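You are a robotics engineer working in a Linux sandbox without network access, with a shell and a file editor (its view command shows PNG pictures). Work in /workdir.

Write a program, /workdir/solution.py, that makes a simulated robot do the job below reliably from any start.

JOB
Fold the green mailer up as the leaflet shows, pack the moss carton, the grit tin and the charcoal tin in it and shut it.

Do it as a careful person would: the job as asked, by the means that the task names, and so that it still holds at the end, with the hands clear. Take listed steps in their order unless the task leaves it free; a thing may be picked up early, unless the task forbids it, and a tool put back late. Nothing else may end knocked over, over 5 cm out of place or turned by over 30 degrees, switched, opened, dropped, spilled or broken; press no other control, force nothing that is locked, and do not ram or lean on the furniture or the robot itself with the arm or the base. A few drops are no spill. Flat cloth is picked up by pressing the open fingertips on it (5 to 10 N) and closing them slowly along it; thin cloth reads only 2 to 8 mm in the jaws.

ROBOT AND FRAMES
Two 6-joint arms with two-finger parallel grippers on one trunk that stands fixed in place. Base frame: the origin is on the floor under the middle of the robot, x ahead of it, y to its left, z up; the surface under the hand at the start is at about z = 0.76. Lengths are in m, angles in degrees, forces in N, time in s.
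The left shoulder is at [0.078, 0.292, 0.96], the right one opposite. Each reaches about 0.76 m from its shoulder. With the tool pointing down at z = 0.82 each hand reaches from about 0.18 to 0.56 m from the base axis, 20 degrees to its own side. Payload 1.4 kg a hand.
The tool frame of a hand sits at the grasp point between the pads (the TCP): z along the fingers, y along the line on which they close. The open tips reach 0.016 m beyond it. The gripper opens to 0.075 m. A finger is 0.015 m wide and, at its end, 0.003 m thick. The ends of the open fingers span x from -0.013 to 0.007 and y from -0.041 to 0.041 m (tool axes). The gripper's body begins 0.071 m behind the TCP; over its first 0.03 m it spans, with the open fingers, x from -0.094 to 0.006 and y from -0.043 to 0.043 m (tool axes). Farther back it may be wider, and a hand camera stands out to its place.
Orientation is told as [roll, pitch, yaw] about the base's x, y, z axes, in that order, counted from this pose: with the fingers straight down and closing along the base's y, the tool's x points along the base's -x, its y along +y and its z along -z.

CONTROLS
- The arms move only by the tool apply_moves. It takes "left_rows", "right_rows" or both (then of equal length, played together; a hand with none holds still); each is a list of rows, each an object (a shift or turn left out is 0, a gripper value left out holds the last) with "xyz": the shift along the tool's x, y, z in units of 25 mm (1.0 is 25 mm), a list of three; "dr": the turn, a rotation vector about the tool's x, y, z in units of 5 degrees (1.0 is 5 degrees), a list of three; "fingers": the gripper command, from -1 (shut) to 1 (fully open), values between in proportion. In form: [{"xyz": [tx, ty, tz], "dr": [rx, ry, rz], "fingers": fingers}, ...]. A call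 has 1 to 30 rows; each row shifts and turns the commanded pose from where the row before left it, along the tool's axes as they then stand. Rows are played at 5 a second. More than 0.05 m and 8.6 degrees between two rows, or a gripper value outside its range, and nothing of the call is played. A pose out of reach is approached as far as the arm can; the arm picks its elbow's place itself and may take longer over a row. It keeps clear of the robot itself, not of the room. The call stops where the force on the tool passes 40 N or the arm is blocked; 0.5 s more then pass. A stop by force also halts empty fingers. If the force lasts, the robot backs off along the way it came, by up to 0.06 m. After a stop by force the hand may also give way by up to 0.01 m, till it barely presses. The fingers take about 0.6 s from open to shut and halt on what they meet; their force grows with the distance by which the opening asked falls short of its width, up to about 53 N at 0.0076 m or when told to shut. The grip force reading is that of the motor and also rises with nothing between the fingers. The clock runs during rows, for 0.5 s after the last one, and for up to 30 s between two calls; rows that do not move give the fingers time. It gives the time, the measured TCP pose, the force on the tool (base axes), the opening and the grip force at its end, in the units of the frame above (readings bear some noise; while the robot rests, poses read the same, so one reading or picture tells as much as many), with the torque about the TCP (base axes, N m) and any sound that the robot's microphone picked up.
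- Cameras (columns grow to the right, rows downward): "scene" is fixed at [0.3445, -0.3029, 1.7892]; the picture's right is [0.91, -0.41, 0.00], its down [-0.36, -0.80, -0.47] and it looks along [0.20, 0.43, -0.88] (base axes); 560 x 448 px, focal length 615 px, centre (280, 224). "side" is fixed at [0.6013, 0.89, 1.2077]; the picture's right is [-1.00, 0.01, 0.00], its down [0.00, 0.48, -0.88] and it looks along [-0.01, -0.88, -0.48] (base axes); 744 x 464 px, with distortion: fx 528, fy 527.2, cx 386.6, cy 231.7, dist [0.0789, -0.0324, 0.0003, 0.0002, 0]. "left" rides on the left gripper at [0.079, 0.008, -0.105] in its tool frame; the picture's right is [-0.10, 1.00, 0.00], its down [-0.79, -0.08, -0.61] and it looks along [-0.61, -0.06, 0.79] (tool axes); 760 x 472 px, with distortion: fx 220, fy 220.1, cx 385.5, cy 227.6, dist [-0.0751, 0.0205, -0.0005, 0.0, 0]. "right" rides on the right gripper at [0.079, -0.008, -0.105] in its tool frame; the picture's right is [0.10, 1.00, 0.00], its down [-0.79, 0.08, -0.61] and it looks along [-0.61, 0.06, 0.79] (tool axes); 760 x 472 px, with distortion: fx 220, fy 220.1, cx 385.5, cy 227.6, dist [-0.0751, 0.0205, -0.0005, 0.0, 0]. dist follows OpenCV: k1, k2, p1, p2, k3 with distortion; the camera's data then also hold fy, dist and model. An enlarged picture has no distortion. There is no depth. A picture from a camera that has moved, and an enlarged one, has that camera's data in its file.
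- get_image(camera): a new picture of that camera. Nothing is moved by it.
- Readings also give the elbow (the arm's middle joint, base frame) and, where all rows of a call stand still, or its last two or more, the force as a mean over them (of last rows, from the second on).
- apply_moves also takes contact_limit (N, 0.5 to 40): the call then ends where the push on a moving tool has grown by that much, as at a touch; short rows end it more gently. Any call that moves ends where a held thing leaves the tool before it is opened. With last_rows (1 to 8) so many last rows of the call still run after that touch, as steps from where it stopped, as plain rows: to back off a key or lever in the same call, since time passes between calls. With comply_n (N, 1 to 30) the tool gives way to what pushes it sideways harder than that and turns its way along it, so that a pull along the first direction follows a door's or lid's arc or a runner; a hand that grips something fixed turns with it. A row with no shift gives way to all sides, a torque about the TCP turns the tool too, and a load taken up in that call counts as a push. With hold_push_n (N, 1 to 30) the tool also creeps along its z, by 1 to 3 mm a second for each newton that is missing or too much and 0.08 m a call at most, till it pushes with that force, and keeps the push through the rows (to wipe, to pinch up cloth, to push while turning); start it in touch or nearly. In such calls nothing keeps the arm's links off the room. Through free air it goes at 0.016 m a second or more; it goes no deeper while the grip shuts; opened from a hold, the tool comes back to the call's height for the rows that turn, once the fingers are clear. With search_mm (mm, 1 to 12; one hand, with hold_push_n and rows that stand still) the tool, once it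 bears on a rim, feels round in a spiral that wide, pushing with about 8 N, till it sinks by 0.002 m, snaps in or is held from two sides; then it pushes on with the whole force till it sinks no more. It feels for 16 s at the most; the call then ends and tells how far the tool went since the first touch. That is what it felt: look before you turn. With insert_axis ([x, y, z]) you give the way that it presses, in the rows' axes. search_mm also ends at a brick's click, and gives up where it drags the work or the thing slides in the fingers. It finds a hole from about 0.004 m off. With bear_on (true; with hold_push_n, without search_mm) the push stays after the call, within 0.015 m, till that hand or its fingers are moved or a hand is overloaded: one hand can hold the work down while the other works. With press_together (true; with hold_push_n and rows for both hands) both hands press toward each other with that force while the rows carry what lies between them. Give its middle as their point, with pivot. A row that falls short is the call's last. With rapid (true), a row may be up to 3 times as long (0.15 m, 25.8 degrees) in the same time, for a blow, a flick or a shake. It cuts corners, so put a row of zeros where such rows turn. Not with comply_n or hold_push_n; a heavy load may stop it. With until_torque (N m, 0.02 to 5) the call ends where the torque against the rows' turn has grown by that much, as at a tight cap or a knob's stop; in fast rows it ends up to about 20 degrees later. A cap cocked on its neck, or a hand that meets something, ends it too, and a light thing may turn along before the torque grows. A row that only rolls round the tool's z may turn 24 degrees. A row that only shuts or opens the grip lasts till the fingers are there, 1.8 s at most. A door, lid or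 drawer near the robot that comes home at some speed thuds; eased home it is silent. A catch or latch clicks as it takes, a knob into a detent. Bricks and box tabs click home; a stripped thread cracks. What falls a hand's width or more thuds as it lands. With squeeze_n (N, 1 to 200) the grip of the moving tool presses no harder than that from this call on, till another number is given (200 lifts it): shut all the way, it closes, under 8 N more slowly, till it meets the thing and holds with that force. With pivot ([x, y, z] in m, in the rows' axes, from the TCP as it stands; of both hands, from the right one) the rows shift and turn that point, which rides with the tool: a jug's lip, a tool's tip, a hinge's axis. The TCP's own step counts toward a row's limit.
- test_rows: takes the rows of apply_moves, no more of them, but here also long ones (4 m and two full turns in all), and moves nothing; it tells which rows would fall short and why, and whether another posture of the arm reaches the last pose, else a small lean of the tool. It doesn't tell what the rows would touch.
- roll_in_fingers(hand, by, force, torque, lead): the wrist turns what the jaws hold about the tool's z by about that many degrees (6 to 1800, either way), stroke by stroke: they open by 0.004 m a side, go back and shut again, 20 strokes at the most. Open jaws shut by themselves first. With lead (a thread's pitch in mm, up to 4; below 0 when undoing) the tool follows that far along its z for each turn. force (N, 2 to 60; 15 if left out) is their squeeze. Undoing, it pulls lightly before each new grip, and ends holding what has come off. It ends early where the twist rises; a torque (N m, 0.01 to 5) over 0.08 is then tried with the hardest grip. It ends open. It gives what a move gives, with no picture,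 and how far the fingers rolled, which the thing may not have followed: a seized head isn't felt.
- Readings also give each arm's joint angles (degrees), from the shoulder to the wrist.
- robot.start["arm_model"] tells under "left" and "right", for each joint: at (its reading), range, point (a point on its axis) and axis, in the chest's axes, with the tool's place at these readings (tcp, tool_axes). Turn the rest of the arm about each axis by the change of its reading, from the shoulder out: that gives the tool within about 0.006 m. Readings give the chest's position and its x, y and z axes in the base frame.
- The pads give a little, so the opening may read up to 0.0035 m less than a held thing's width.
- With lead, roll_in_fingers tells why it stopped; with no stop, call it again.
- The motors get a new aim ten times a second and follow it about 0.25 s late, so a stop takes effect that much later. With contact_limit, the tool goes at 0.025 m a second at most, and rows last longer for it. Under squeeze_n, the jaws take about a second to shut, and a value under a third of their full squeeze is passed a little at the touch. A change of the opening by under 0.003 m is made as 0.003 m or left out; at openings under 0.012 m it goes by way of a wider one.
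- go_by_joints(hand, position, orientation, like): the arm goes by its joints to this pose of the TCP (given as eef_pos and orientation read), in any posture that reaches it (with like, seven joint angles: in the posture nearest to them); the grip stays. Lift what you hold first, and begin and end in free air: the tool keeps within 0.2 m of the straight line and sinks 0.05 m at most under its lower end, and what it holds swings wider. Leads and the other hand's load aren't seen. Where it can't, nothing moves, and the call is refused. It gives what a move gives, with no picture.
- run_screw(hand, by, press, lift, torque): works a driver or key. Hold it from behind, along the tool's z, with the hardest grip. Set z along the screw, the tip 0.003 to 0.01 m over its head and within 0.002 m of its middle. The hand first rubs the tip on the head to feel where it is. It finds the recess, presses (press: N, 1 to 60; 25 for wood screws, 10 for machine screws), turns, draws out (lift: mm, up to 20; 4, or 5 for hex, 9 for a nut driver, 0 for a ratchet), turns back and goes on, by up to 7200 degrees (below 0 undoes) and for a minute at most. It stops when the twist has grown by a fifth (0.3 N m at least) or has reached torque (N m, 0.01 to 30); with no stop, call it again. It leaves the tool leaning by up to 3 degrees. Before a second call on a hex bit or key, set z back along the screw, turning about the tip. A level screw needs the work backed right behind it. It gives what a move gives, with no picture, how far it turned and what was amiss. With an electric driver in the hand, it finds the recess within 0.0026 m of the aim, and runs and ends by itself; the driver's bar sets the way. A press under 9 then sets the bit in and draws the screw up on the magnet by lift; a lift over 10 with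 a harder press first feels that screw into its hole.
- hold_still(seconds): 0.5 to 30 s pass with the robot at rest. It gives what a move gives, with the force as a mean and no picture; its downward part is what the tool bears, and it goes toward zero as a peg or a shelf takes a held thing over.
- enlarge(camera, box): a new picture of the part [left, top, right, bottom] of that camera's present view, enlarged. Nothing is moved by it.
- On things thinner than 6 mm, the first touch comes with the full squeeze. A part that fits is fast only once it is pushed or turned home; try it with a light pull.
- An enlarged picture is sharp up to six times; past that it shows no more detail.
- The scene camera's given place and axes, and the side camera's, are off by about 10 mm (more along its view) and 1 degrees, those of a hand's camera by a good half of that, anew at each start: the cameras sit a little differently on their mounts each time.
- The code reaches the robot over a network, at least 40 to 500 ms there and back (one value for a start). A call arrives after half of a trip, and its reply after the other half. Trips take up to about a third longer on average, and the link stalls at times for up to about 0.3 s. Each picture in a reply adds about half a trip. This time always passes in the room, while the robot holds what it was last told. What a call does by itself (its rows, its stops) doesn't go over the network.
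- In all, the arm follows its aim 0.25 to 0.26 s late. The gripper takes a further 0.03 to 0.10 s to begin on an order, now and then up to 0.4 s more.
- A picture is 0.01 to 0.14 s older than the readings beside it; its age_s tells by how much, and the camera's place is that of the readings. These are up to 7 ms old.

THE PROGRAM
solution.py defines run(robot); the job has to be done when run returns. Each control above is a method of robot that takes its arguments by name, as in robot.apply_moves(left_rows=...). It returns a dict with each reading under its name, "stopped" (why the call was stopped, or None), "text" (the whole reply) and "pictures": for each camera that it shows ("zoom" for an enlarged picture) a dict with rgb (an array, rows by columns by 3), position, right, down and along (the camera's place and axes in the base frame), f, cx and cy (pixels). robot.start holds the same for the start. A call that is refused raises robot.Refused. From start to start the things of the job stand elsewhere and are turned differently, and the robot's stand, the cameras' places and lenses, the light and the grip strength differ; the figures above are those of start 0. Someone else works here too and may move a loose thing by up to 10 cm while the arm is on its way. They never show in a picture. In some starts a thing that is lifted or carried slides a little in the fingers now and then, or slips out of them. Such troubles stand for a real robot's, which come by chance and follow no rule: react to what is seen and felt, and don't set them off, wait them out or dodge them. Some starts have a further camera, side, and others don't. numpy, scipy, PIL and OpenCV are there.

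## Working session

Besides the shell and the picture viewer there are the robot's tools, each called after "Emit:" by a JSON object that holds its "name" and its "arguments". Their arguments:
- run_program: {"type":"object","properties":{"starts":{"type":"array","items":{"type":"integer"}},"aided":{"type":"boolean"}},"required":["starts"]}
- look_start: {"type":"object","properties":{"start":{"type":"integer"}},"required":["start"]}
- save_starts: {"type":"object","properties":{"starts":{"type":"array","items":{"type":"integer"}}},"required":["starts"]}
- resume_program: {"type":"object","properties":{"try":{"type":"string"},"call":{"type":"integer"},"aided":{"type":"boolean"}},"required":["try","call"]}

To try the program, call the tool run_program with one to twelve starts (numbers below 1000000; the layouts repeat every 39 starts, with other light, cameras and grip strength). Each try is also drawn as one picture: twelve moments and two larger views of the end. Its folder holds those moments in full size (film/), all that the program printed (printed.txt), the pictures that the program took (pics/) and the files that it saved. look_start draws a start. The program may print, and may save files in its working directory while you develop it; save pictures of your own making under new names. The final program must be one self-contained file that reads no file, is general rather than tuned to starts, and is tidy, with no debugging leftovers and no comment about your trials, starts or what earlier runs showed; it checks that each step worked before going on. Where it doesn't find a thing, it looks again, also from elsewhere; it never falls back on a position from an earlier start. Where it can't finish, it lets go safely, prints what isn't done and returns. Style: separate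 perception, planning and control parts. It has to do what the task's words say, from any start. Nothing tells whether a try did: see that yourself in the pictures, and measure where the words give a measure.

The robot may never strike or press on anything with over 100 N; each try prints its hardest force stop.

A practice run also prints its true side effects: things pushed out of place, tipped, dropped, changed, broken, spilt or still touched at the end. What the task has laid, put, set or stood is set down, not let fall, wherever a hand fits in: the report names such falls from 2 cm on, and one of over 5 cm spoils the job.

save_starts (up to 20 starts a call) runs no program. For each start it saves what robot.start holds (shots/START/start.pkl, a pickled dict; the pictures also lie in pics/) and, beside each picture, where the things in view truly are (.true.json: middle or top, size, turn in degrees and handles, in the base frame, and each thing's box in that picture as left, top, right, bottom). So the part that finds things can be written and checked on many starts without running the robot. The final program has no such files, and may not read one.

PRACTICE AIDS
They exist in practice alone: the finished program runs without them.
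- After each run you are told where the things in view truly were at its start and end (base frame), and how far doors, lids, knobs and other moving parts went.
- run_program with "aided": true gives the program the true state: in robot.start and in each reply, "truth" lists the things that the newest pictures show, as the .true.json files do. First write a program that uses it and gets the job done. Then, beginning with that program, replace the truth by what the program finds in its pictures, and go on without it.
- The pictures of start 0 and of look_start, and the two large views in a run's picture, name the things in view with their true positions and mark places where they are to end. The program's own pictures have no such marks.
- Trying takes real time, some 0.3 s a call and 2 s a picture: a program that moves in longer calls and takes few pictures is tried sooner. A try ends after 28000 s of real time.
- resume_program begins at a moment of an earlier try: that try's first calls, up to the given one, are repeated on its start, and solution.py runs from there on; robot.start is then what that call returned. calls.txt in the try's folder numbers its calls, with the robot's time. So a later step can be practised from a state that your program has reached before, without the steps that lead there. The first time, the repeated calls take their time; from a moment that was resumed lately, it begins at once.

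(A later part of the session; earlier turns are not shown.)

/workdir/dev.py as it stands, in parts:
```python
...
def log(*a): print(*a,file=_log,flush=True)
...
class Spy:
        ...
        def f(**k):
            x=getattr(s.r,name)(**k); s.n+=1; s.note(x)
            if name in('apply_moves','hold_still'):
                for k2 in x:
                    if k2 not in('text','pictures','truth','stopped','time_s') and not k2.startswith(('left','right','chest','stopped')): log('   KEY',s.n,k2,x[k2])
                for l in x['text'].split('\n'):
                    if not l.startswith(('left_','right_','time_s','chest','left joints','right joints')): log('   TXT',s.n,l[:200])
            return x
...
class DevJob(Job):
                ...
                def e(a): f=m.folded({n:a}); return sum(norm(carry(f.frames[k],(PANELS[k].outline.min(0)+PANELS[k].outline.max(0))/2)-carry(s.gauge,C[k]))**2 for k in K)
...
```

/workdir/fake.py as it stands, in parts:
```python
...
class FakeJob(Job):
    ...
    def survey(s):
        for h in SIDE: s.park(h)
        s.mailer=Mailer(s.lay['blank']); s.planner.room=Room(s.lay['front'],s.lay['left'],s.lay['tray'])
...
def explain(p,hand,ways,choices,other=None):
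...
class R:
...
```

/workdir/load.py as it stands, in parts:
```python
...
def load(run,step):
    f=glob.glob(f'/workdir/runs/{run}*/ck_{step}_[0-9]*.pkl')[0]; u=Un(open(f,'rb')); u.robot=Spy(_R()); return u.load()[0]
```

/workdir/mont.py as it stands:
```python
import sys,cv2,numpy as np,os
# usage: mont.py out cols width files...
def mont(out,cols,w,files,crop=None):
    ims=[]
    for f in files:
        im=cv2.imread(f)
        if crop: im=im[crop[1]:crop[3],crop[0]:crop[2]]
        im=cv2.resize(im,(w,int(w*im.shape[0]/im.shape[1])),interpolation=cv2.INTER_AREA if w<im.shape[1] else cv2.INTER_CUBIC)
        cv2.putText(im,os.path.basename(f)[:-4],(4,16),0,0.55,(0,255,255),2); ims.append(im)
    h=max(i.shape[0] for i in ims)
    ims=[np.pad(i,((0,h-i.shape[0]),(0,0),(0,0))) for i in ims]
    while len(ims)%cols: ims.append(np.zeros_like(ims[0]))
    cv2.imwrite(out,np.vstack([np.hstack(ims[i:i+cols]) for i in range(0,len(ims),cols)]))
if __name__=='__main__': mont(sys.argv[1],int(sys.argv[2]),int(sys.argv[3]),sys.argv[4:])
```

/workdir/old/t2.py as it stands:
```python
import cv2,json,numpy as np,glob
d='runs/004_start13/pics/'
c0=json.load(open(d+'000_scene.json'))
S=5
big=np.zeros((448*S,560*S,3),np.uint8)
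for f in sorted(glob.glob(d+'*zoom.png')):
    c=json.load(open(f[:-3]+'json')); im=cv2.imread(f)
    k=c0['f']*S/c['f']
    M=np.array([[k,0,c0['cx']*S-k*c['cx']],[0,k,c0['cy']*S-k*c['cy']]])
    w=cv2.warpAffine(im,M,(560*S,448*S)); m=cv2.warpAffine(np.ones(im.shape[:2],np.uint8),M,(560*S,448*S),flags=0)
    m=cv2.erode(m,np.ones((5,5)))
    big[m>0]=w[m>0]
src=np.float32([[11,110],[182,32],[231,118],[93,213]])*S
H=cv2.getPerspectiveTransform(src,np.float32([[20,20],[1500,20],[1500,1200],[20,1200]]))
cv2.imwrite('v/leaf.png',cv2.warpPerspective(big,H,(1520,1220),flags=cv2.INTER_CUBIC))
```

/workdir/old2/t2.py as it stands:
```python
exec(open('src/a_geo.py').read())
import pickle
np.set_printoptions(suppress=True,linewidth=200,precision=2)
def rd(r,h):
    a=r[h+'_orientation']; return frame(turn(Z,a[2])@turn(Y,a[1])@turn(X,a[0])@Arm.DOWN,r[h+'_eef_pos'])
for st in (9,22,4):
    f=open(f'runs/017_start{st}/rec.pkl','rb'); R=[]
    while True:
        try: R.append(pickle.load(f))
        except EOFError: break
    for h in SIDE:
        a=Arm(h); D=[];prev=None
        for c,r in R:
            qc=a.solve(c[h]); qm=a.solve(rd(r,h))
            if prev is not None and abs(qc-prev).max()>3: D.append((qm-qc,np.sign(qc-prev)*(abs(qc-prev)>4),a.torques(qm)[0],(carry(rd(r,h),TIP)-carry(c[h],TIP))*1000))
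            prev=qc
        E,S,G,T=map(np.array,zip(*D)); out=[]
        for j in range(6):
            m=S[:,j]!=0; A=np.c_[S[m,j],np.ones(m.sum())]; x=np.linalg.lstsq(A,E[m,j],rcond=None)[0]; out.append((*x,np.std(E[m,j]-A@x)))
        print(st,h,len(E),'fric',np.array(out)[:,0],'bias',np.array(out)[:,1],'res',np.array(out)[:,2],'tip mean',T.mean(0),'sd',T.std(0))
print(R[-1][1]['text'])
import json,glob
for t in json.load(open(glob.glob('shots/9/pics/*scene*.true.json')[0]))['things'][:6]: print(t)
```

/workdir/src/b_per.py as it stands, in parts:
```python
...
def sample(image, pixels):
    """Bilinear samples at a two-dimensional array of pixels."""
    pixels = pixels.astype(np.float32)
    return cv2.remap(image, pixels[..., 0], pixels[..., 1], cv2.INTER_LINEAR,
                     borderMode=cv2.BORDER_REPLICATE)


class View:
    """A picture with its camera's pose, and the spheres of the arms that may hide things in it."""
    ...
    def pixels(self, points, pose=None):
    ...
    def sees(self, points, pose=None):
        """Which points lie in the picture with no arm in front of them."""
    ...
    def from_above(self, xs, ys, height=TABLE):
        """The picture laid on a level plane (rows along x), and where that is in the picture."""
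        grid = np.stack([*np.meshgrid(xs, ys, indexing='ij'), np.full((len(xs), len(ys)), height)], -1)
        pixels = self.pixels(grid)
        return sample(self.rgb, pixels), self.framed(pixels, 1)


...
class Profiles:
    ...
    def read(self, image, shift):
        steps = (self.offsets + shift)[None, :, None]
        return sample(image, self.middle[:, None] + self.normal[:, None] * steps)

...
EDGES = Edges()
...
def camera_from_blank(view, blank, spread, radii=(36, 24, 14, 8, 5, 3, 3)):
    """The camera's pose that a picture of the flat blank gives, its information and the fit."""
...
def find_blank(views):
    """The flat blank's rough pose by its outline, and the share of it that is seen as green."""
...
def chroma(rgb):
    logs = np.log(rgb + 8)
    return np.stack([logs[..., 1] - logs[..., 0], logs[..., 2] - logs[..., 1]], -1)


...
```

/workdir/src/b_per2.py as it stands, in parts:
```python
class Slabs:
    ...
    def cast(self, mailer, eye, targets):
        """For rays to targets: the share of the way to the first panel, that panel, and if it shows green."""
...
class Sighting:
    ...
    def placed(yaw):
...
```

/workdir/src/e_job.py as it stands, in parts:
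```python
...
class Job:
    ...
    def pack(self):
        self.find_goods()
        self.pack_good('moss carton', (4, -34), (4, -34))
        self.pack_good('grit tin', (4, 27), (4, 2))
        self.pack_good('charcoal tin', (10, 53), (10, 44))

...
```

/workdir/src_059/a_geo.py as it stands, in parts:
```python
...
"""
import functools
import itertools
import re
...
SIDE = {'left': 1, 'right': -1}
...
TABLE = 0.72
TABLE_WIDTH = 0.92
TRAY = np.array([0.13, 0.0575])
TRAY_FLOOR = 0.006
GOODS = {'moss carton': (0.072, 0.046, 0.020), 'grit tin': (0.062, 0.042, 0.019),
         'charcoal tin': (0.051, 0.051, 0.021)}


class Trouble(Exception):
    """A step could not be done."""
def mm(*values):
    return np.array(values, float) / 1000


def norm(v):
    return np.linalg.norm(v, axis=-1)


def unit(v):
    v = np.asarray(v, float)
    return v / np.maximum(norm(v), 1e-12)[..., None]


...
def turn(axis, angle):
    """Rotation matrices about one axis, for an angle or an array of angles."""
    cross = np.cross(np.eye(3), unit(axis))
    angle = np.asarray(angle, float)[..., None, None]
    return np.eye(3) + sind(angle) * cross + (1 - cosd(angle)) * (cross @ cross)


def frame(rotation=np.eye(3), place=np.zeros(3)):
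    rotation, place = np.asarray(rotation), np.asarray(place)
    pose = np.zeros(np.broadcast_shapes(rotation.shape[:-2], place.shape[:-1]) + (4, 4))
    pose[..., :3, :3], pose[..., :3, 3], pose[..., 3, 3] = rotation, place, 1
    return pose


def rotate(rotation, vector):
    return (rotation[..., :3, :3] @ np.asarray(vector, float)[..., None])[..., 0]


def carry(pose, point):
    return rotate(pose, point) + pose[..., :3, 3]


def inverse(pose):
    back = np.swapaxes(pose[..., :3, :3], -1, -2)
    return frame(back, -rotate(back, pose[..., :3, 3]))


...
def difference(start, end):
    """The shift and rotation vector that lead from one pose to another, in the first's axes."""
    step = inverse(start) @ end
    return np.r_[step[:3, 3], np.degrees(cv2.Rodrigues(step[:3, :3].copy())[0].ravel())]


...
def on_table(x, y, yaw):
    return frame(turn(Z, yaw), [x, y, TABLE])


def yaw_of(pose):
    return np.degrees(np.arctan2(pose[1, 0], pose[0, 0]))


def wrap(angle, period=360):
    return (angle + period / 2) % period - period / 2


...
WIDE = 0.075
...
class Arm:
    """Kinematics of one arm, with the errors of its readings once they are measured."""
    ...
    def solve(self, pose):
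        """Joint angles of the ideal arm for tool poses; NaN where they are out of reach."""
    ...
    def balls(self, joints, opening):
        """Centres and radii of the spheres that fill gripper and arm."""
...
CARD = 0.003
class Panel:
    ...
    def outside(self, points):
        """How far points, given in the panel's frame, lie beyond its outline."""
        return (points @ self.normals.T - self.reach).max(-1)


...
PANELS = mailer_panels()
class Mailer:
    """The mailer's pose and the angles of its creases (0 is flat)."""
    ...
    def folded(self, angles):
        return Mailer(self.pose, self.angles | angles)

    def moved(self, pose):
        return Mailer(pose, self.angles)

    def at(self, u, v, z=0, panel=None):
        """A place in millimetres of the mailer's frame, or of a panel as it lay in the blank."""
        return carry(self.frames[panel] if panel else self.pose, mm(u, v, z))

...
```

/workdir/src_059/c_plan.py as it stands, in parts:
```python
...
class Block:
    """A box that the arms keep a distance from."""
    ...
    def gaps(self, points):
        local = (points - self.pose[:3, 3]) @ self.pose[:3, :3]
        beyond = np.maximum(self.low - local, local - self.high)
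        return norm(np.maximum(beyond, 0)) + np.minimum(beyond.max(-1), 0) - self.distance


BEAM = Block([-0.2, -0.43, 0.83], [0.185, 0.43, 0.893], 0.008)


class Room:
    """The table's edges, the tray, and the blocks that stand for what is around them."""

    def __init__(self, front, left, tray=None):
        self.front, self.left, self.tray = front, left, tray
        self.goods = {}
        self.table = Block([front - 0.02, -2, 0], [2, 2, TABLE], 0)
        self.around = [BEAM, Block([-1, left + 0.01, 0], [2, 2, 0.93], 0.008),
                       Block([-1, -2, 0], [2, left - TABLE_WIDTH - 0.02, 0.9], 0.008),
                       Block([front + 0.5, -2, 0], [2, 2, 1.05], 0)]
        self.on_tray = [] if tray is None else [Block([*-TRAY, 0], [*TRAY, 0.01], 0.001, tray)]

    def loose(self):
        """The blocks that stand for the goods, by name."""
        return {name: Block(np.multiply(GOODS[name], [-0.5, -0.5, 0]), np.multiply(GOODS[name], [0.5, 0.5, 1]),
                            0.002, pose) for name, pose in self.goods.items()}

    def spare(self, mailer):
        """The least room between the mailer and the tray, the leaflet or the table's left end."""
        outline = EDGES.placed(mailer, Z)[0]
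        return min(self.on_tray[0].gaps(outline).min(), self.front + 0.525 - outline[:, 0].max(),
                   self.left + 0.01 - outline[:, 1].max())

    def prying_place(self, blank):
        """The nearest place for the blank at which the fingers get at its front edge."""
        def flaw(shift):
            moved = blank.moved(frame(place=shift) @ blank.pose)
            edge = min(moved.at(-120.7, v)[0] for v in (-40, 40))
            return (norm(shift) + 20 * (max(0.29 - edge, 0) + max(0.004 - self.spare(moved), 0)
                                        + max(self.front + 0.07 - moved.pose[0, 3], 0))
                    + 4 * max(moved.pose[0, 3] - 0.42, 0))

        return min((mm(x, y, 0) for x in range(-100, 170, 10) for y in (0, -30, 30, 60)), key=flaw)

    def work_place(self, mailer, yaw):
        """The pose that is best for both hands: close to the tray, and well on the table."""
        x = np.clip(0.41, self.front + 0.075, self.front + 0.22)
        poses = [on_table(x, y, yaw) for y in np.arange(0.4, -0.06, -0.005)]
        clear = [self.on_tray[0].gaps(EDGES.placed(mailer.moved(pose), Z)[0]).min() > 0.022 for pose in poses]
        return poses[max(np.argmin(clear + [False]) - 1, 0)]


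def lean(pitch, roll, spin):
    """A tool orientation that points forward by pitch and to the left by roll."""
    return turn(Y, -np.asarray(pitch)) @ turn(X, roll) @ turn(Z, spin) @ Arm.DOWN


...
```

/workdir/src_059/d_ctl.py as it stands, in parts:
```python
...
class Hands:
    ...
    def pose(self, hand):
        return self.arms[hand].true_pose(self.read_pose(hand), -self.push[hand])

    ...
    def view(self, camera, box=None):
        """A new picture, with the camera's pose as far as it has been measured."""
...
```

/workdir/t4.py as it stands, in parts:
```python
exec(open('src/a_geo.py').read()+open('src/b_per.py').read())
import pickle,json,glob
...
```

```bash
cd /workdir; python3 mont.py /tmp/m.png 3 560 shots/21/pics/*scene.png shots/6/pics/*scene.png shots/15/pics/*scene.png shots/1/pics/*scene.png shots/0/pics/*scene.png shots/8/pics/*scene.png
```

```text
(no output)
```

View /tmp/m.png

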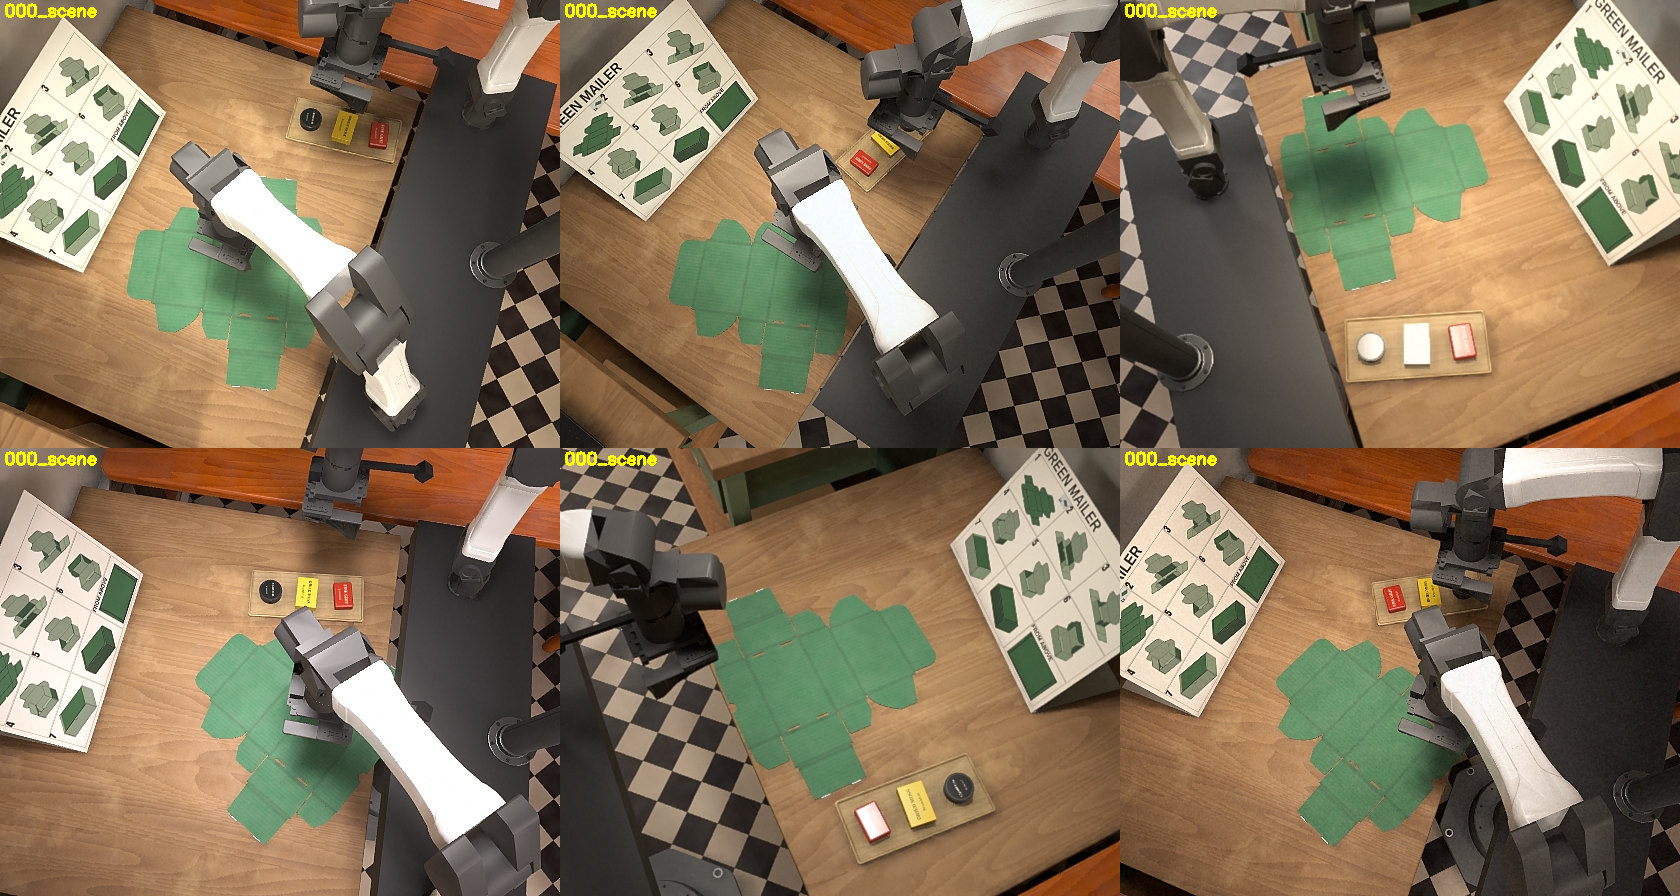

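```bash
cd /workdir; cat > /tmp/a.py <<'E'
import pickle
exec(''.join(open(f'src/{f}.py').read() for f in ('a_geo','b_per','b_per2')))
L=pickle.load(open('layouts.pkl','rb'))
P={21:[(82,271),(165,112),(70,21)],6:[(83,219),(197,98),(127,2)],15:[(384,102),(492,264)],1:[(88,304),(143,127),(27,42)],0:[(391,97),(472,263)],8:[(79,269),(167,118),(74,20)]}
for s,ps in P.items():
    v=View(pickle.load(open(f'shots/{s}/start.pkl','rb'))['pictures']['scene'])
    b=find_blank([v])[0]; b=Mailer(L[s]['blank']); v.pose=camera_from_blank(v,b,[0.015]*3+[1.5]*3,(24,14,8,5,3,2))[0]
    out=[]
    for p in ps:
        r=v.pose[:3,:3]@np.r_[(np.array(p)-v.centre)/v.focal,1]; e=v.pose[:3,3]
        q=e+r*(TABLE-e[2])/r[2]; out.append(q)
    o=[np.round((q[:2]-[L[s]['front'],L[s]['left']])*1000) for q in out[:2]]
    if len(ps)>2:
        d=unit(out[1]-out[0]); t=((out[1]-e)@d)/(r@d); q=e+r*t; o.append(np.round((q-out[1])*1000))
    print(s,o)
E
python3 /tmp/a.py
```

```text
21 [array([ 560., -261.]), array([ 559., -680.]), array([141.,  -0., 251.])]
6 [array([ 566., -227.]), array([ 540., -647.]), array([146.,  -9., 235.])]
15 [array([ 513., -294.]), array([ 548., -711.])]
1 [array([ 574., -296.]), array([ 568., -712.]), array([144.,  -2., 263.])]
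0 [array([ 594., -276.]), array([ 530., -688.])]
8 [array([ 526., -310.]), array([ 517., -718.]), array([145.,  -3., 255.])]
```

```bash
cd /workdir; export OMP_NUM_THREADS=1; cat t2.py | head -40; cat > /tmp/p.py <<'E'
import sys
src=open('fake.py').read().split("for st in map")[0]; exec(src)
for st in (2,4,7,20,8,11,14,24):
    r=R(); r.start=pickle.load(open(f'shots/{st}/start.pkl','rb')); j=FakeJob(r); j.hands.__class__=FakeHands; j.lay=L[st]; j.worst=1
    j.survey(); A={n:90 for n in j.mailer.angles if n not in('lid','tuck') and 'wing' not in n}
    m=j.mailer.folded(A); j.mailer=m.moved(j.planner.room.work_place(m,0)); del CALLS[:]
    try: j.pack()
    except Trouble as e:
        print(st,e,np.round(j.mailer.pose[:2,3]*1000))
        for a in CALLS[-2:]: print('  !',a[0],explain(j.planner,*a))
E
python3 /tmp/p.py
```

```text
exec(open('/workdir/ov.py').read())
import time
rng=np.random.default_rng(int(sys.argv[2]) if len(sys.argv)>2 else 1); mode=sys.argv[1]
L=looks('039*')[:6]+looks('041*')[:14]+looks('054*')+looks('058*')+looks('056*')[-1:]+looks('059*')[-1:]+looks('024_start9')
RG={'front':(0,110),'back':(0,100),'lid':(-10,92),'tuck':(0,110)}
for h in SIDE: RG|={h+' front ear':(-50,100),h+' back ear':(-20,100),h+' outer':(0,90),h+' wing':(0,110)}
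bad=0;tt=0
for d in L:
    V=views_of(d); T=Mailer(*d['truth'])
    act=[n for n in T.angles if abs(T.angles[n])>3 or n in('front','back','lid')]
    done=[n for n in act for h in SIDE if n.startswith(h) and 'wing' not in n and 86<T.angles[h+' inner']<94 and T.angles[h+' top']>85]
    sp={n:(6 if n not in('back','lid') else 4) for n in act if n not in done}
    if done: sp|={'front':2,'back':2}
    A={n:T.angles[n]+rng.normal(0,sp[n]*.5) for n in sp}; rg={}; sh=rng.normal(0,.004,2); yw=rng.normal(0,1.5)
    if 'a' in mode:
        n=rng.choice([n for n in sp if n in RG and not(done and n in('front','back'))]); rg={n:RG[n]}; A[n]=rng.uniform(*RG[n])
    if 's' in mode: sh=unit(rng.normal(0,1,2))*rng.uniform(.02,.1); yw=rng.normal(0,8)
    m=Mailer(T.pose@frame(turn(Z,yw),[*sh,0]),T.angles|A)
    t=time.time(); s=sight_mailer(list(V.values()),m,sp,rg); t=time.time()-t; tt+=t
    e=difference(T.pose,s.mailer.pose); E={n:s.mailer.angles[n]-T.angles[n] for n in sp}
    if norm(e[:2])>.0032 or abs(e[5])>1.2 or max(abs(v) for n,v in E.items() if ab(n) not in d['missing'] or n=='front')>6 or s.agreement<.65:
      bad+=1; print(d['run'][:3],d['call'],'%.1fs ag %.2f sc %.0f'%(t,s.agreement,s.score),e[:2]*1000,'%.1f'%e[5],list(map(ab,rg)),' '.join('%s%+.0f(%.1f)'%(ab(n),E[n],s.doubt[n])+('?' if ab(n) in d['missing'] else '') for n in sp if abs(E[n])>3))
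print(mode,bad,len(L),'%.2fs'%(tt/len(L)))
2 the grit tin is out of reach [410. -55.]
  ! right best [30, 0, 0]: 0:right wing=-15 1:right wing=-15 2:right wing=-15 3:right wing=-15 3:lid=-13 1:lid=-13
  ! right best [25, 0, 0]: 7:tuck=-20 8:tuck=-20 9:tuck=-20 6:tuck=-18 10:tuck=-18 3:reach=-16
7 the grit tin is out of reach [410. -55.]
  ! right best [30, 0, 0]: 1:right wing=-18 2:right wing=-18 0:right wing=-11 3:right wing=-9 0:lid=-3 1:lid=-3
  ! right best [25, 0, 0]: 7:tuck=-20 9:tuck=-20 8:tuck=-20 0:reach=-20 2:reach=-20 1:reach=-20
20 the moss carton is out of reach [410. -15.]
  ! right best [25, 0, 0]: 6:tuck=-20 7:tuck=-20 8:tuck=-20 9:tuck=-20 10:tuck=-18 5:tuck=-16
  ! right best [15, 0, 0]: 0:reach=-67 1:reach=-67 2:reach=-67 3:reach=-67 7:tuck=-52 6:tuck=-52
11 the grit tin is out of reach [410.  60.]
  ! right best [35, 0, 0]: 0:right wing/f=-11 2:lid=-9 1:lid=-9 0:right wing=-5 3:right wing=-5 3:right wing/f=-4
  ! right best [25, 0, 0]: 2:reach=-26 3:reach=-26 0:reach=-26 1:reach=-26 0:right wing/f=-13 7:tuck=-12
24 the grit tin is out of reach [410.  65.]
  ! right best [25, 0, 0]: 9:tuck=-12 8:tuck=-12 7:tuck=-12 10:tuck=-11 6:tuck=-10 4:tuck=-7
  ! right best [20, 0, 0]: 0:reach=-33 1:reach=-33 2:reach=-33 3:reach=-33 7:tuck=-30 9:tuck=-30
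```

```bash
cd /workdir; ./lg 054_start22 400 | grep -v "^ *[0-9]* [lr] " | cut -c1-140 | head -70; ./lg 054_start22 400 | grep "op [0-9]\.[0-9]" | awk '{print $NF}' | tr '\n' ' '
```

```text
== right_side 174 356s
186 379s LOOK [412. 75.] 9 tilt 0 FR=89 BA=64 lfe=77 lbe=76 rfe=84 rbe=75 ro=41 ?LI,TU,li,lw,rw
== right_over 186 379s
194 394s LOOK [412. 75.] 9 tilt 0 FR=89 BA=64 lfe=77 lbe=76 rbe=98 rt=62 ri=34 ?TU,lo,lt,li,lw
202 407s LOOK [414. 75.] 8 tilt 0 FR=89 BA=92 lfe=77 ro=86 rt=70 ri=36 ?LI,TU,li
204 over tip [25.3 -70.9 29.2] P [1.9 -0.9 -4.6] op 27.5 g 0.6 box [0. 0.] 0 FR=89 BA=92 rt=76 ri=85
206 pinch tip [24.5 -88. 26. ] P [1.4 0.4 -3.1] op 8.5 g 54.9 box [0.1 1. ] 1 FR=89 BA=91 rt=74 ri=106
210 load tip [22.8 -87.6 20.2] P [2. -0.8 -14.9] op 12.5 g 0.1 box [0.1 1. ] 1 FR=89 BA=91 rt=82 ri=98
212 press tip [22.1 -88.5 19.2] P [1.9 -1.4 -19.5] op 12.5 g 0.2 box [0.1 1. ] 1 FR=89 BA=91
== left_side 218 433s
222 433s LOOK [413. 76.] 8 tilt 0 FR=88 BA=91 lfe=77 lbe=76 ?lfe,lo,lt,li,lw
230 442s LOOK [409. -49.] 0 tilt 0 FR=88 BA=91 lfe=77 lbe=76 ?TU,lbe,lo,lt,li,lw
240 459s LOOK [410. -54.] -1 tilt 0 FR=88 BA=87 lfe=82 lbe=76 lo=37 ?LI,TU,lbe,lw
== left_over 240 459s
245 469s LOOK [410. -54.] -1 tilt 0 FR=88 BA=87 lt=86 li=11 ?LI,TU,rw
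247 over tip [25.2 70.9 31. ] P [2.1 0.6 -4.6] op 27.0 g 0.7 box [0. 0.] -0 FR=88 BA=87 lt=99 li=59
249 pinch tip [23.6 84. 29.7] P [0.5 0.5 -0.6] op 20.8 g 52.3 box [1. 0.] -0 FR=87 BA=87 lt=96 li=66
251 deep tip [24.9 88.9 18.3] P [1.2 -1. -4.8] op 8.5 g 55.0 box [1. -2.] -1 FR=87 BA=86 lt=69 li=111
255 load tip [25.9 85.4 21.2] P [0.3 1.1 -12.1] op 13.0 g 3.0 box [1. -2.] -1 FR=88 BA=86 lt=70 li=106
257 shut tip [25.9 87. 21.3] P [0.4 0.9 -12.3] op 8.8 g 28.6 box [1. -2.] -1 FR=87 BA=87 lt=70 li=110
260 press tip [24.9 86.2 21. ] P [1.3 1.2 -17.6] op 12.5 g 0.0 box [1. -2.] -1 FR=87 BA=87 lt=70 li=108
263 load tip [21.2 88.4 19.4] P [2.1 0.9 -16.6] op 12.7 g 0.9 box [1. -2.] -0 FR=87 BA=87 lt=70 li=109
265 shut tip [21.6 88.4 18.9] P [1.2 1.2 -15.2] op 8.8 g 35.3 box [1. -2.] -0 FR=87 BA=87 lt=76 li=104
268 press tip [21. 86.7 17.8] P [1.8 1.4 -17.5] op 12.5 g 0.1 box [1. -2.] -0 FR=88 BA=89
280 513s LOOK [411. -55.] -1 tilt 0 FR=89 BA=89 ?lfe,lbe,li,lw
== pack 280 513s
292 528s LOOK [411. -55.] -1 tilt 0 FR=89 BA=89 ?lfe,lbe,li,lw
302 538s LOOK [411. -55.] -1 tilt 0 FR=89 BA=89 ?lfe,lbe,li,lw
312 553s LOOK [411. -55.] -1 tilt 0 FR=89 BA=89 ?TU,rfe,rbe,rw
321 563s LOOK [411. -56.] -1 tilt 0 FR=89 BA=89 ?TU,lw,rfe,rbe,rw
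332 583s LOOK [411. -56.] -1 tilt 0 FR=89 BA=89 LI=-3 ?rfe,rbe,ri,rw
342 594s LOOK [414. -56.] -2 tilt 0 FR=89 BA=89 LI=-2 ?rfe,rbe,ri,rw
2.5 2.5 0.0 2.5 2.5 0.0 2.5 2.5 2.5 2.0 2.0 8.5 ri=106 2.0 8.8 8.8 0.0 8.8 8.8 0.0 8.5 li=111 li=110 li=104 8.8 
```

```bash
cd /workdir; cat > src/b_per3.py <<'E'


def footprint(name, pose, height=0.):
    """The outline of a good at a height above its underside."""
    length, width, _ = GOODS[name]
    if name in ROUND:
        corners = rotate(turn(Z, np.arange(0, 360, 20)), length / 2 * X)
    else:
        corners = np.array([[1, 1, 0], [-1, 1, 0], [-1, -1, 0], [1, -1, 0]]) * [length / 2, width / 2, 0]
    return carry(pose, corners + height * Z)


def wood_colour(view, room):
    """The chroma and brightness that the table has in a picture."""
    xs, ys = room.grid(0.01)
    rgb, framed = view.from_above(xs, ys)
    colours = np.dstack([chroma(rgb), np.log(rgb.max(2) + 8)])
    warm = framed & (colours[..., :2] < -0.1).all(2)
    return np.median(colours[warm], 0) if warm.sum() > 30 else np.array([-0.35, -0.4, 5.1])


class TopView:
    """A picture laid on the plane of the goods' tops, with each cell's likeness to each good from -1 to 1."""

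    def __init__(self, view, xs, ys, room, mailer):
        self.eye, self.origin, self.cell = view.pose[:3, 3], np.array([xs[0], ys[0]]), xs[1] - xs[0]
        self.level = TABLE + 0.025
        rgb, framed = view.from_above(xs, ys, self.level)
        rough = np.stack([*np.meshgrid(xs[1::3], ys[1::3], indexing='ij')], -1)
        points = np.c_[rough.reshape(-1, 2), np.full(rough[..., 0].size, self.level)]
        free = view.sees(points) & (SLABS.cast(mailer, self.eye, points)[0] > 1) & (unit(points - self.eye)[:, 2] < -0.35)
        free &= (points - self.eye) @ view.pose[:3, 2] > 0.03
        self.seen = framed * cv2.resize(free.reshape(rough.shape[:2]).astype(np.float32), framed.shape[::-1])
        wood = wood_colour(view, room)
        redness, yellowness = np.moveaxis(wood[:2] - chroma(rgb), 2, 0)
        light = np.log(rgb.max(2) + 8) - wood[2]
        grey = np.minimum.reduce([(-redness - 0.13) / 0.08, (-yellowness - 0.15) / 0.08, (redness + 0.62) / 0.08])
        grey = np.maximum(grey, np.minimum((-light - 1.1) / 0.2, (redness + 0.62) / 0.08))
        glare = np.minimum(np.minimum(grey, (light - 0.1) / 0.1), 0.4)
        likeness = {'moss carton': np.minimum((yellowness - 0.35) / 0.15, (0.12 - redness) / 0.1),
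                    'grit tin': (redness - 0.35) / 0.15,
                    'charcoal tin': np.minimum(grey, np.maximum((-light - 0.3) / 0.2, 0.3))}
        self.likeness = {name: (np.clip(np.maximum(value, glare), -1, 1) * self.seen).astype(np.float32)
                         for name, value in likeness.items()}

    def cells(self, points):
        """Where points appear in the plane, as columns and rows."""
        rays = points - self.eye
        places = self.eye + rays * (self.level - self.eye[2]) / rays[:, 2:]
        return ((places[:, :2] - self.origin) / self.cell)[:, ::-1]

    def cover(self, name, pose):
        """The likeness that a good's silhouette covers, the part of it that is seen, and its size."""
        corners = self.cells(np.vstack([footprint(name, pose, height) for height in (0.001, GOODS[name][2])]))
        shape = np.zeros(self.seen.shape, np.uint8)
        cv2.fillConvexPoly(shape, cv2.convexHull(np.round(corners * 16).astype(np.int32)), 255, cv2.LINE_AA, 4)
        return np.array([(self.likeness[name] * shape).sum(), (self.seen * shape).sum(), shape.sum()]) / 255


def locate_good(views, name, pose, room, mailer):
    """A good's pose, fitted to pictures from a rough one, and how surely it is that good."""
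    span = np.arange(-0.072, 0.0721, 0.0012)
    tops = [TopView(view, pose[0, 3] + span, pose[1, 3] + span, room, mailer) for view in views]

    def cover(pose):
        return sum(top.cover(name, pose) for top in tops)

    pose = room.settled(pose, mailer)
    for step in (0.008, 0.004, 0.002, 0.001):
        moves = [frame(place=step * way) for way in (X, -X, Y, -Y)]
        moves += [frame(turn(Z, way * step * 1200)) for way in (1, -1) if name not in ROUND]
        for _ in range(5):
            best = max([pose, *(pose @ move for move in moves)], key=lambda moved: cover(moved)[0])
            if best is pose:
                break
            pose = best
    likeness, seen, size = cover(pose)
    return room.settled(pose, mailer), likeness / max(seen, 0.6 * size / len(tops), 1)


def find_goods(views, room, mailer):
    """Rough poses of the goods, wherever they are on the table."""
    xs, ys = room.grid(0.003)
    tops = [TopView(view, xs, ys, room, mailer) for view in views]
    weight = np.maximum(sum(top.seen for top in tops), 1)
    half, scores = 18, {}
    for name in GOODS:
        likeness = np.pad(sum(top.likeness[name] for top in tops) / weight, half).astype(np.float32)
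        for yaw in [0] if name in ROUND else range(0, 180, 15):
            shape = np.zeros((2 * half + 1,) * 2, np.uint8)
            corners = footprint(name, frame(turn(Z, yaw)))[:, 1::-1] / 0.003 + half
            cv2.fillConvexPoly(shape, np.round(corners * 16).astype(np.int32), 1, shift=4)
            ring = cv2.dilate(shape, np.ones((9, 9), np.uint8)) - cv2.dilate(shape, np.ones((3, 3), np.uint8))
            inside, beside = (cv2.matchTemplate(image, (mask / mask.sum()).astype(np.float32), cv2.TM_CCORR)
                              for image, mask in ((likeness, shape), (np.maximum(likeness, 0), ring)))
            scores[name, yaw] = inside - 1.5 * beside
    poses = {}
    while scores:
        name, yaw = max(scores, key=lambda key: scores[key].max())
        i, j = np.unravel_index(scores[name, yaw].argmax(), weight.shape)
        poses[name] = on_table(xs[i], ys[j], yaw)
        taken = np.hypot(xs[:, None] - xs[i], ys - ys[j]) < 0.034
        scores = {key: np.where(taken, -2, score) for key, score in scores.items() if key[0] != name}
    return poses


def find_tray(goods):
    """The tray's pose from two goods that stand in their row on it, or None."""
    def from_pair(first, second):
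        line = (goods[second] - goods[first])[:3, 3]
        middle = goods[first][:3, 3] - unit(line) * TRAY_SLOTS[first]
        yaw = np.degrees(np.arctan2(line[1], line[0]))
        askew = max(abs(wrap(yaw_of(goods[name]) - yaw - 90, 180)) for name in (first, second) if name not in ROUND)
        gap = TRAY_SLOTS[second] - TRAY_SLOTS[first]
        return (abs(norm(line) - gap) + askew / 1500) / gap ** 0.5, on_table(*middle[:2], yaw)

    flaw, tray = min((from_pair(*pair) for pair in itertools.combinations([name for name in TRAY_SLOTS if name in goods], 2)),
                     key=lambda result: result[0], default=(1, None))
    return tray if flaw < 0.05 else None
E
python3 - <<'E'
import re
s=open('src/a_geo.py').read()
s=s.replace("""         'charcoal tin': (0.051, 0.051, 0.021)}
""","""         'charcoal tin': (0.051, 0.051, 0.021)}
ROUND = ['charcoal tin']
TRAY_SLOTS = {'grit tin': -0.082, 'moss carton': 0., 'charcoal tin': 0.082}
""")
s=s.replace("import functools\n","import collections\nimport functools\n")
open('src/a_geo.py','w').write(s)
s=open('src/c_plan.py').read()
a=s.index("class Room:"); b=s.index("def lean(")
s=s[:a]+'''class Room:
    """The table's edges, the tray and the goods, and the blocks that stand for what is around them."""

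    def __init__(self, front, left):
        self.front, self.left, self.tray, self.goods = front, left, None, {}
        self.table = Block([front - 0.02, -2, 0], [2, 2, TABLE], 0)
        self.around = [BEAM, Block([-1, left + 0.01, 0], [2, 2, 0.93], 0.008),
                       Block([-1, -2, 0], [2, left - TABLE_WIDTH - 0.02, 0.9], 0.008),
                       Block([0, -2, -1], [2, 2, 0.32], 0, frame(turn(Y, 28), [front + 0.505, 0, TABLE]))]

    @property
    def on_tray(self):
        return [] if self.tray is None else [Block([*-TRAY, 0], [*TRAY, 0.01], 0.001, self.tray)]

    def loose(self):
        """The blocks that stand for the goods, by name."""
        return {name: Block(np.multiply(GOODS[name], [-0.5, -0.5, 0]), np.multiply(GOODS[name], [0.5, 0.5, 1]),
                            0.002, pose) for name, pose in self.goods.items()}

    def grid(self, cell):
        """Places along x and along y that cover the table up to the leaflet."""
        return (np.arange(self.front + 0.005, self.front + 0.51, cell),
                np.arange(self.left - TABLE_WIDTH + 0.005, self.left - 0.005, cell))

    def settled(self, pose, mailer):
        """A good's pose at the height of what it stands on: the mailer's floor, the tray or the table."""
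        place, height = pose[:3, 3], 0
        if PANELS['floor'].outside(carry(inverse(mailer.pose), place)) < 0:
            height = CARD
        elif self.tray is None or (abs(carry(inverse(self.tray), place)[:2]) < TRAY).all():
            height = TRAY_FLOOR
        return frame(pose[:3, :3], [*place[:2], TABLE + height])

    def free_spots(self, name, mailer):
        """Poses in which a good can stand on the tray or on the bare table, the nearest first."""
        start = self.goods[name]
        others = [block for other, block in self.loose().items() if other != name]
        places = sorted(itertools.product(*self.grid(0.05)), key=lambda place: norm(place - start[:2, 3]))
        for place, yaw in itertools.product([start[:2, 3], *places], (20, -10, 50, -40, 80, -70)):
            pose = self.settled(on_table(*place, yaw), mailer)
            outline = footprint(name, pose)
            rim = (abs(carry(inverse(self.tray), outline)[:, :2]) - TRAY).max(1)
            if ((rim.max() < -0.01 or rim.min() > 0.025) and place[0] > max(self.front + 0.08, 0.33)
                    and place[1] > self.left - TABLE_WIDTH + 0.07
                    and norm(EDGES.placed(mailer, Z)[0] - pose[:3, 3]).min() > 0.1
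                    and all(block.gaps(outline).min() > 0.012 for block in others)):
                yield pose

    def clearance(self, mailer):
        """The least room between the mailer and the tray or the goods."""
        outline = EDGES.placed(mailer, Z)[0]
        return min(block.gaps(outline).min() for block in [*self.on_tray, *self.loose().values()])

    def prying_place(self, blank):
        """The shift to the nearest place for the blank at which the fingers get at its front edge."""
        def flaw(shift):
            moved = blank.moved(frame(place=shift) @ blank.pose)
            edge = min(moved.at(-120.7, v)[0] for v in (-40, 40))
            reach = EDGES.placed(moved, Z)[0].max(0)
            spare = min(self.clearance(moved), self.front + 0.525 - reach[0], self.left + 0.01 - reach[1])
            return (norm(shift) + 20 * (max(max(0.29, self.front) - edge, 0) + max(0.004 - spare, 0))
                    + 4 * max(moved.pose[0, 3] - 0.42, 0))

        return min((mm(x, y, 0) for x in range(-100, 170, 10) for y in (0, -30, 30, 60, -60, 90)), key=flaw)

    def work_place(self, mailer, yaw, variant):
        """A pose that suits both hands: close to the tray and well on the table."""
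        turned, ahead, aside = WORK_PLACES[variant % len(WORK_PLACES)]
        x = np.clip(0.41 + ahead, self.front + 0.075, self.front + 0.22 + ahead / 2)
        poses = [on_table(x, y + aside, yaw + turned) for y in np.arange(0.4, -0.06, -0.005)]
        clear = [self.clearance(mailer.moved(frame(place=-aside * Y) @ pose)) > 0.022 for pose in poses]
        return poses[max(np.argmin(clear + [False]) - 1, 0)]


'''+s[b:]
s=s.replace("BEAM = Block([-0.2, -0.43, 0.83], [0.185, 0.43, 0.893], 0.008)\n","BEAM = Block([-0.2, -0.43, 0.83], [0.185, 0.43, 0.893], 0.008)\nWORK_PLACES = [(0, 0, 0), (-12, 0, 0), (12, 0.02, 0), (0, 0, 0.05), (0, -0.03, 0)]  # turn and shift\n")
open('src/c_plan.py','w').write(s)
E
cat > tg.py <<'E'
import pickle,time,glob
exec(''.join(open(f).read() for f in sorted(glob.glob('src/[abc]*.py'))))
np.set_printoptions(suppress=True,linewidth=200,precision=1)
L=pickle.load(open('layouts.pkl','rb'))
for s in range(25):
    S=pickle.load(open(f'shots/{s}/start.pkl','rb')); v=View(S['pictures']['scene']); b=Mailer(L[s]['blank'])
    B=[]
    for h in SIDE:
        r,p,y=S[h+'_orientation']; a=Arm(h); B.append(a.balls(a.solve(frame(turn(Z,y)@turn(Y,p)@turn(X,r)@Arm.DOWN,S[h+'_eef_pos'])),WIDE))
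    v.blockers=tuple(np.concatenate(x) for x in zip(*B))
    v.pose=camera_from_blank(v,b,[0.015]*3+[1.5]*3,(24,14,8,5,3,2))[0]
    room=Room(L[s]['front'],L[s]['left']); t=time.time(); P=find_goods([v],room,b); out=[]; G={}
    for n in GOODS:
        p,q=locate_good([v],n,P[n],room,b); c,y=L[s]['goods'][n]; G[n]=p
        out.append('%s %s %3.0f q%.2f%s'%(n[0],np.round((p[:2,3]-c[:2])*1000).astype(int),0 if n in ROUND else wrap(yaw_of(p)-y,180),q,'' if v.sees(np.array([c]))[0] else ' hid'))
    T=find_tray(G); print(s,'%.1fs'%(time.time()-t),wood_colour(v,room).round(2).tolist(),*out,'tray',None if T is None else difference(L[s]['tray'],T)[[0,1,5]]*[1e3,1e3,1],sep=' | ')
E
python3 tg.py
```

```text
0 | 0.1s | [-0.25999999046325684, -0.3499999940395355, 5.079999923706055] | m [-127 -153]  52 q0.00 | g [ -84 -166] -31 q0.00 | c [2 2]   0 q0.57 | tray | None
1 | 0.1s | [-0.25999999046325684, -0.30000001192092896, 5.269999980926514] | m [-1  2]  -0 q0.89 | g [-1  2]  -5 q0.49 | c [ 0 -1]   0 q0.37 | tray | [-0.8  0.4 -1. ]
2 | 0.1s | [-0.25999999046325684, -0.3700000047683716, 5.090000152587891] | m [0 1]   0 q0.89 | g [1 2]  -2 q0.45 | c [ 15 273]   0 q0.50 hid | tray | [-1.7 -0.9 -0.1]
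3 | 0.1s | [-0.3100000023841858, -0.4099999964237213, 5.300000190734863] | m [2 2]  -1 q0.70 | g [-2 -1]  -1 q0.50 | c [0 7]   0 q0.17 hid | tray | [-1.6  2.3  1. ]
4 | 0.1s | [-0.27000001072883606, -0.4000000059604645, 5.139999866485596] | m [-3  4]   1 q0.42 | g [0 1]   1 q0.58 | c [1 1]   0 q0.32 | tray | [-1.1  4.3 -2.5]
5 | 0.1s | [-0.23000000417232513, -0.3799999952316284, 5.260000228881836] | m [-2  1]  -2 q0.83 | g [-2  6]  -4 q0.26 hid | c [-1  0]   0 q0.45 hid | tray | [-1.7 -3.5  2. ]
6 | 0.1s | [-0.25999999046325684, -0.3700000047683716, 5.130000114440918] | m [ 2 -3]   0 q0.39 | g [1 1]   1 q0.44 | c [64 38]   0 q0.25 hid | tray | [-1.3  2.3  0.8]
7 | 0.1s | [-0.30000001192092896, -0.36000001430511475, 5.269999980926514] | m [ 2 -1]   0 q0.75 | g [0 3]  -6 q0.48 | c [-2 -7]   0 q0.29 hid | tray | [-1.9  1.8  2.8]
8 | 0.1s | [-0.28999999165534973, -0.36000001430511475, 5.130000114440918] | m [1 1]   1 q0.81 | g [1 2]  -4 q0.53 | c [0 0]   0 q0.39 hid | tray | [-2.5 -0.6  0.4]
9 | 0.1s | [-0.27000001072883606, -0.3700000047683716, 5.269999980926514] | m [ 2 -1]   3 q0.90 | g [1 2]   0 q0.33 hid | c [ 3 -4]   0 q0.37 | tray | [ 2.   0.  -1.9]
10 | 0.1s | [-0.3100000023841858, -0.41999998688697815, 5.079999923706055] | m [2 0]   1 q0.88 | g [1 2]   7 q0.45 | c [3 0]   0 q0.35 | tray | [-0.1 -1.5 -1. ]
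11 | 0.1s | [-0.28999999165534973, -0.3799999952316284, 5.130000114440918] | m [-3 -1]   1 q0.92 | g [-3  5]  -0 q0.58 | c [348 822]   0 q0.62 hid | tray | [-2.3 -2.7  1.7]
12 | 0.1s | [-0.25, -0.36000001430511475, 5.21999979019165] | m [-1 -1]  -3 q0.54 hid | g [ 0 -2]  -3 q0.52 | c [0 0]   0 q0.65 | tray | [ 0.2  0.8 -0.6]
13 | 0.1s | [-0.28999999165534973, -0.3700000047683716, 5.199999809265137] | m [1 0]  -0 q0.88 | g [1 0]   3 q0.41 | c [ 2 -1]   0 q0.30 | tray | [ 0.3  0.9 -0.6]
14 | 0.1s | [-0.2800000011920929, -0.38999998569488525, 5.139999866485596] | m [-16  -3] -89 q0.21 hid | g [2 3]   8 q0.47 | c [  83 -224]   0 q-0.11 hid | tray | None
15 | 0.1s | [-0.27000001072883606, -0.3799999952316284, 5.309999942779541] | m [123 622]  35 q0.00 | g [-76  27]  -5 q0.40 | c [410 706]   0 q0.71 | tray | None
16 | 0.1s | [-0.25999999046325684, -0.3400000035762787, 5.320000171661377] | m [-1  0]   4 q0.13 | g [0 1]   4 q0.29 | c [ 2 -4]   0 q0.43 | tray | [ 0.1 -0.2  3.1]
17 | 0.1s | [-0.28999999165534973, -0.3700000047683716, 5.210000038146973] | m [ 2 -1]   0 q0.88 | g [ 1 -3]   0 q0.42 | c [ 4 -3]   0 q0.36 | tray | [-0.8 -2.6 -1.1]
18 | 0.1s | [-0.23999999463558197, -0.3499999940395355, 5.150000095367432] | m [-1  1]  -1 q0.91 | g [-4  0]  -2 q0.19 hid | c [-1  0]   0 q0.51 | tray | [ 0.4  2.4 -1. ]
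19 | 0.1s | [-0.27000001072883606, -0.3499999940395355, 5.309999942779541] | m [ 2 -2]  -1 q0.87 | g [1 3]   3 q0.39 | c [5 2]   0 q0.56 | tray | [-1.4  1.4  3. ]
20 | 0.1s | [-0.28999999165534973, -0.3499999940395355, 5.179999828338623] | m [-2 -2]   0 q0.91 | g [-2  0]   2 q0.39 | c [-4  4]   0 q0.91 | tray | [-0.6 -2.4 -0.7]
21 | 0.1s | [-0.25, -0.36000001430511475, 5.25] | m [-4 -1]  -2 q0.95 | g [-3  0]  -4 q0.52 | c [-2 -3]   0 q0.39 | tray | [-2.7 -1.2 -1.1]
22 | 0.1s | [-0.28999999165534973, -0.4000000059604645, 5.099999904632568] | m [ 1 -1]   0 q0.87 | g [-13   9] -85 q0.21 hid | c [-1 -4]   0 q0.70 | tray | [ 1.4  0.9 -2.1]
23 | 0.1s | [-0.3100000023841858, -0.4099999964237213, 5.429999828338623] | m [-174  283]  17 q0.02 | g [ 0 -1]   4 q0.15 | c [-2 -6]   0 q0.26 | tray | [0.2 3.8 1.8]
24 | 0.1s | [-0.33000001311302185, -0.4000000059604645, 5.309999942779541] | m [-2 -3]   0 q0.55 | g [-2 -2]  -5 q0.27 | c [ 0 -7]   0 q0.33 | tray | [ 2.9 -0.1  0.5]
```

```bash
cd /workdir; cat > /tmp/c.py <<'E'
exec(open('tg.py').read().split("    room=Room")[0]+'''
    if s not in (0,1,4,15,16,23,24,13,20,11): continue
    room=Room(L[s]['front'],L[s]['left']); w=wood_colour(v,room); out=[]
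    for n in GOODS:
        c,y=L[s]['goods'][n]; P=frame(turn(Z,y),[*c[:2],.746]); g=np.stack(np.meshgrid(np.linspace(-.016,.016,9),np.linspace(-.014,.014,9),[0]),-1).reshape(9,9,3)
        rgb=sample(v.rgb,v.pixels(carry(P,g))); f=np.dstack([w[:2]-chroma(rgb),np.log(rgb.max(2)+8)-w[2]]).reshape(-1,3)
        out.append(n[0]+' '+' '.join('%.2f/%.2f'%tuple(np.percentile(f[:,i],[25,75])) for i in range(3)))
    print(s,*out,sep=' | ')
    x,y=v.pixels(L[s]['tray'][:3,3]).astype(int); im=np.pad(S['pictures']['scene']['rgb'],((80,80),(80,80),(0,0)))[y+10:y+150,x:x+160]
    globals().setdefault('IM',[]).append(cv2.resize(im,None,fx=2,fy=2,interpolation=cv2.INTER_CUBIC))
''')
cv2.imwrite('/tmp/m.png',np.vstack([np.hstack(IM[:5]),np.hstack(IM[5:])])[...,::-1])
E
python3 /tmp/c.py
```

```text
0 | m -0.15/-0.13 0.18/0.30 0.34/0.45 | g -0.26/-0.19 -0.34/-0.31 0.48/0.49 | c -0.22/-0.21 -0.31/-0.28 -0.87/-0.60
1 | m -0.20/-0.18 0.67/0.79 0.20/0.30 | g 0.46/0.82 -0.07/0.04 0.13/0.18 | c -0.22/-0.21 -0.29/-0.25 -1.21/-0.92
4 | m -0.11/-0.04 0.23/0.87 -0.48/-0.22 | g 0.39/0.75 -0.04/0.10 -0.59/-0.50 | c -0.23/-0.22 -0.31/-0.30 0.12/0.28
11 | m -0.02/-0.01 0.97/1.07 -0.34/-0.21 | g 0.49/0.79 -0.09/0.01 0.22/0.31 | c -0.23/-0.21 -0.30/-0.27 -0.55/-0.34
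13 | m -0.11/-0.10 0.82/0.94 0.24/0.34 | g 0.49/0.72 -0.10/-0.04 0.11/0.22 | c -0.22/-0.20 -0.27/-0.23 -1.24/-0.82
15 | m -0.27/-0.26 -0.35/-0.34 0.27/0.27 | g -0.20/-0.12 -0.29/-0.27 0.26/0.26 | c -0.26/-0.21 -0.33/-0.29 0.25/0.27
16 | m -0.22/-0.19 0.39/0.52 0.14/0.23 | g 0.34/0.69 -0.14/-0.05 0.15/0.18 | c -0.21/-0.20 -0.28/-0.26 -1.09/-0.85
20 | m -0.04/-0.03 0.89/1.03 -0.45/-0.34 | g 0.43/0.71 -0.12/-0.03 0.16/0.27 | c -0.19/-0.15 -0.20/-0.16 -1.58/-1.13
23 | m -0.30/-0.27 0.28/0.42 0.11/0.14 | g 0.30/0.60 -0.13/-0.03 0.10/0.13 | c -0.21/-0.19 -0.27/-0.24 -1.05/-0.67
24 | m -0.21/-0.18 0.44/0.63 0.15/0.24 | g 0.29/0.62 -0.20/-0.09 0.17/0.20 | c -0.21/-0.19 -0.25/-0.23 -1.09/-0.72
```

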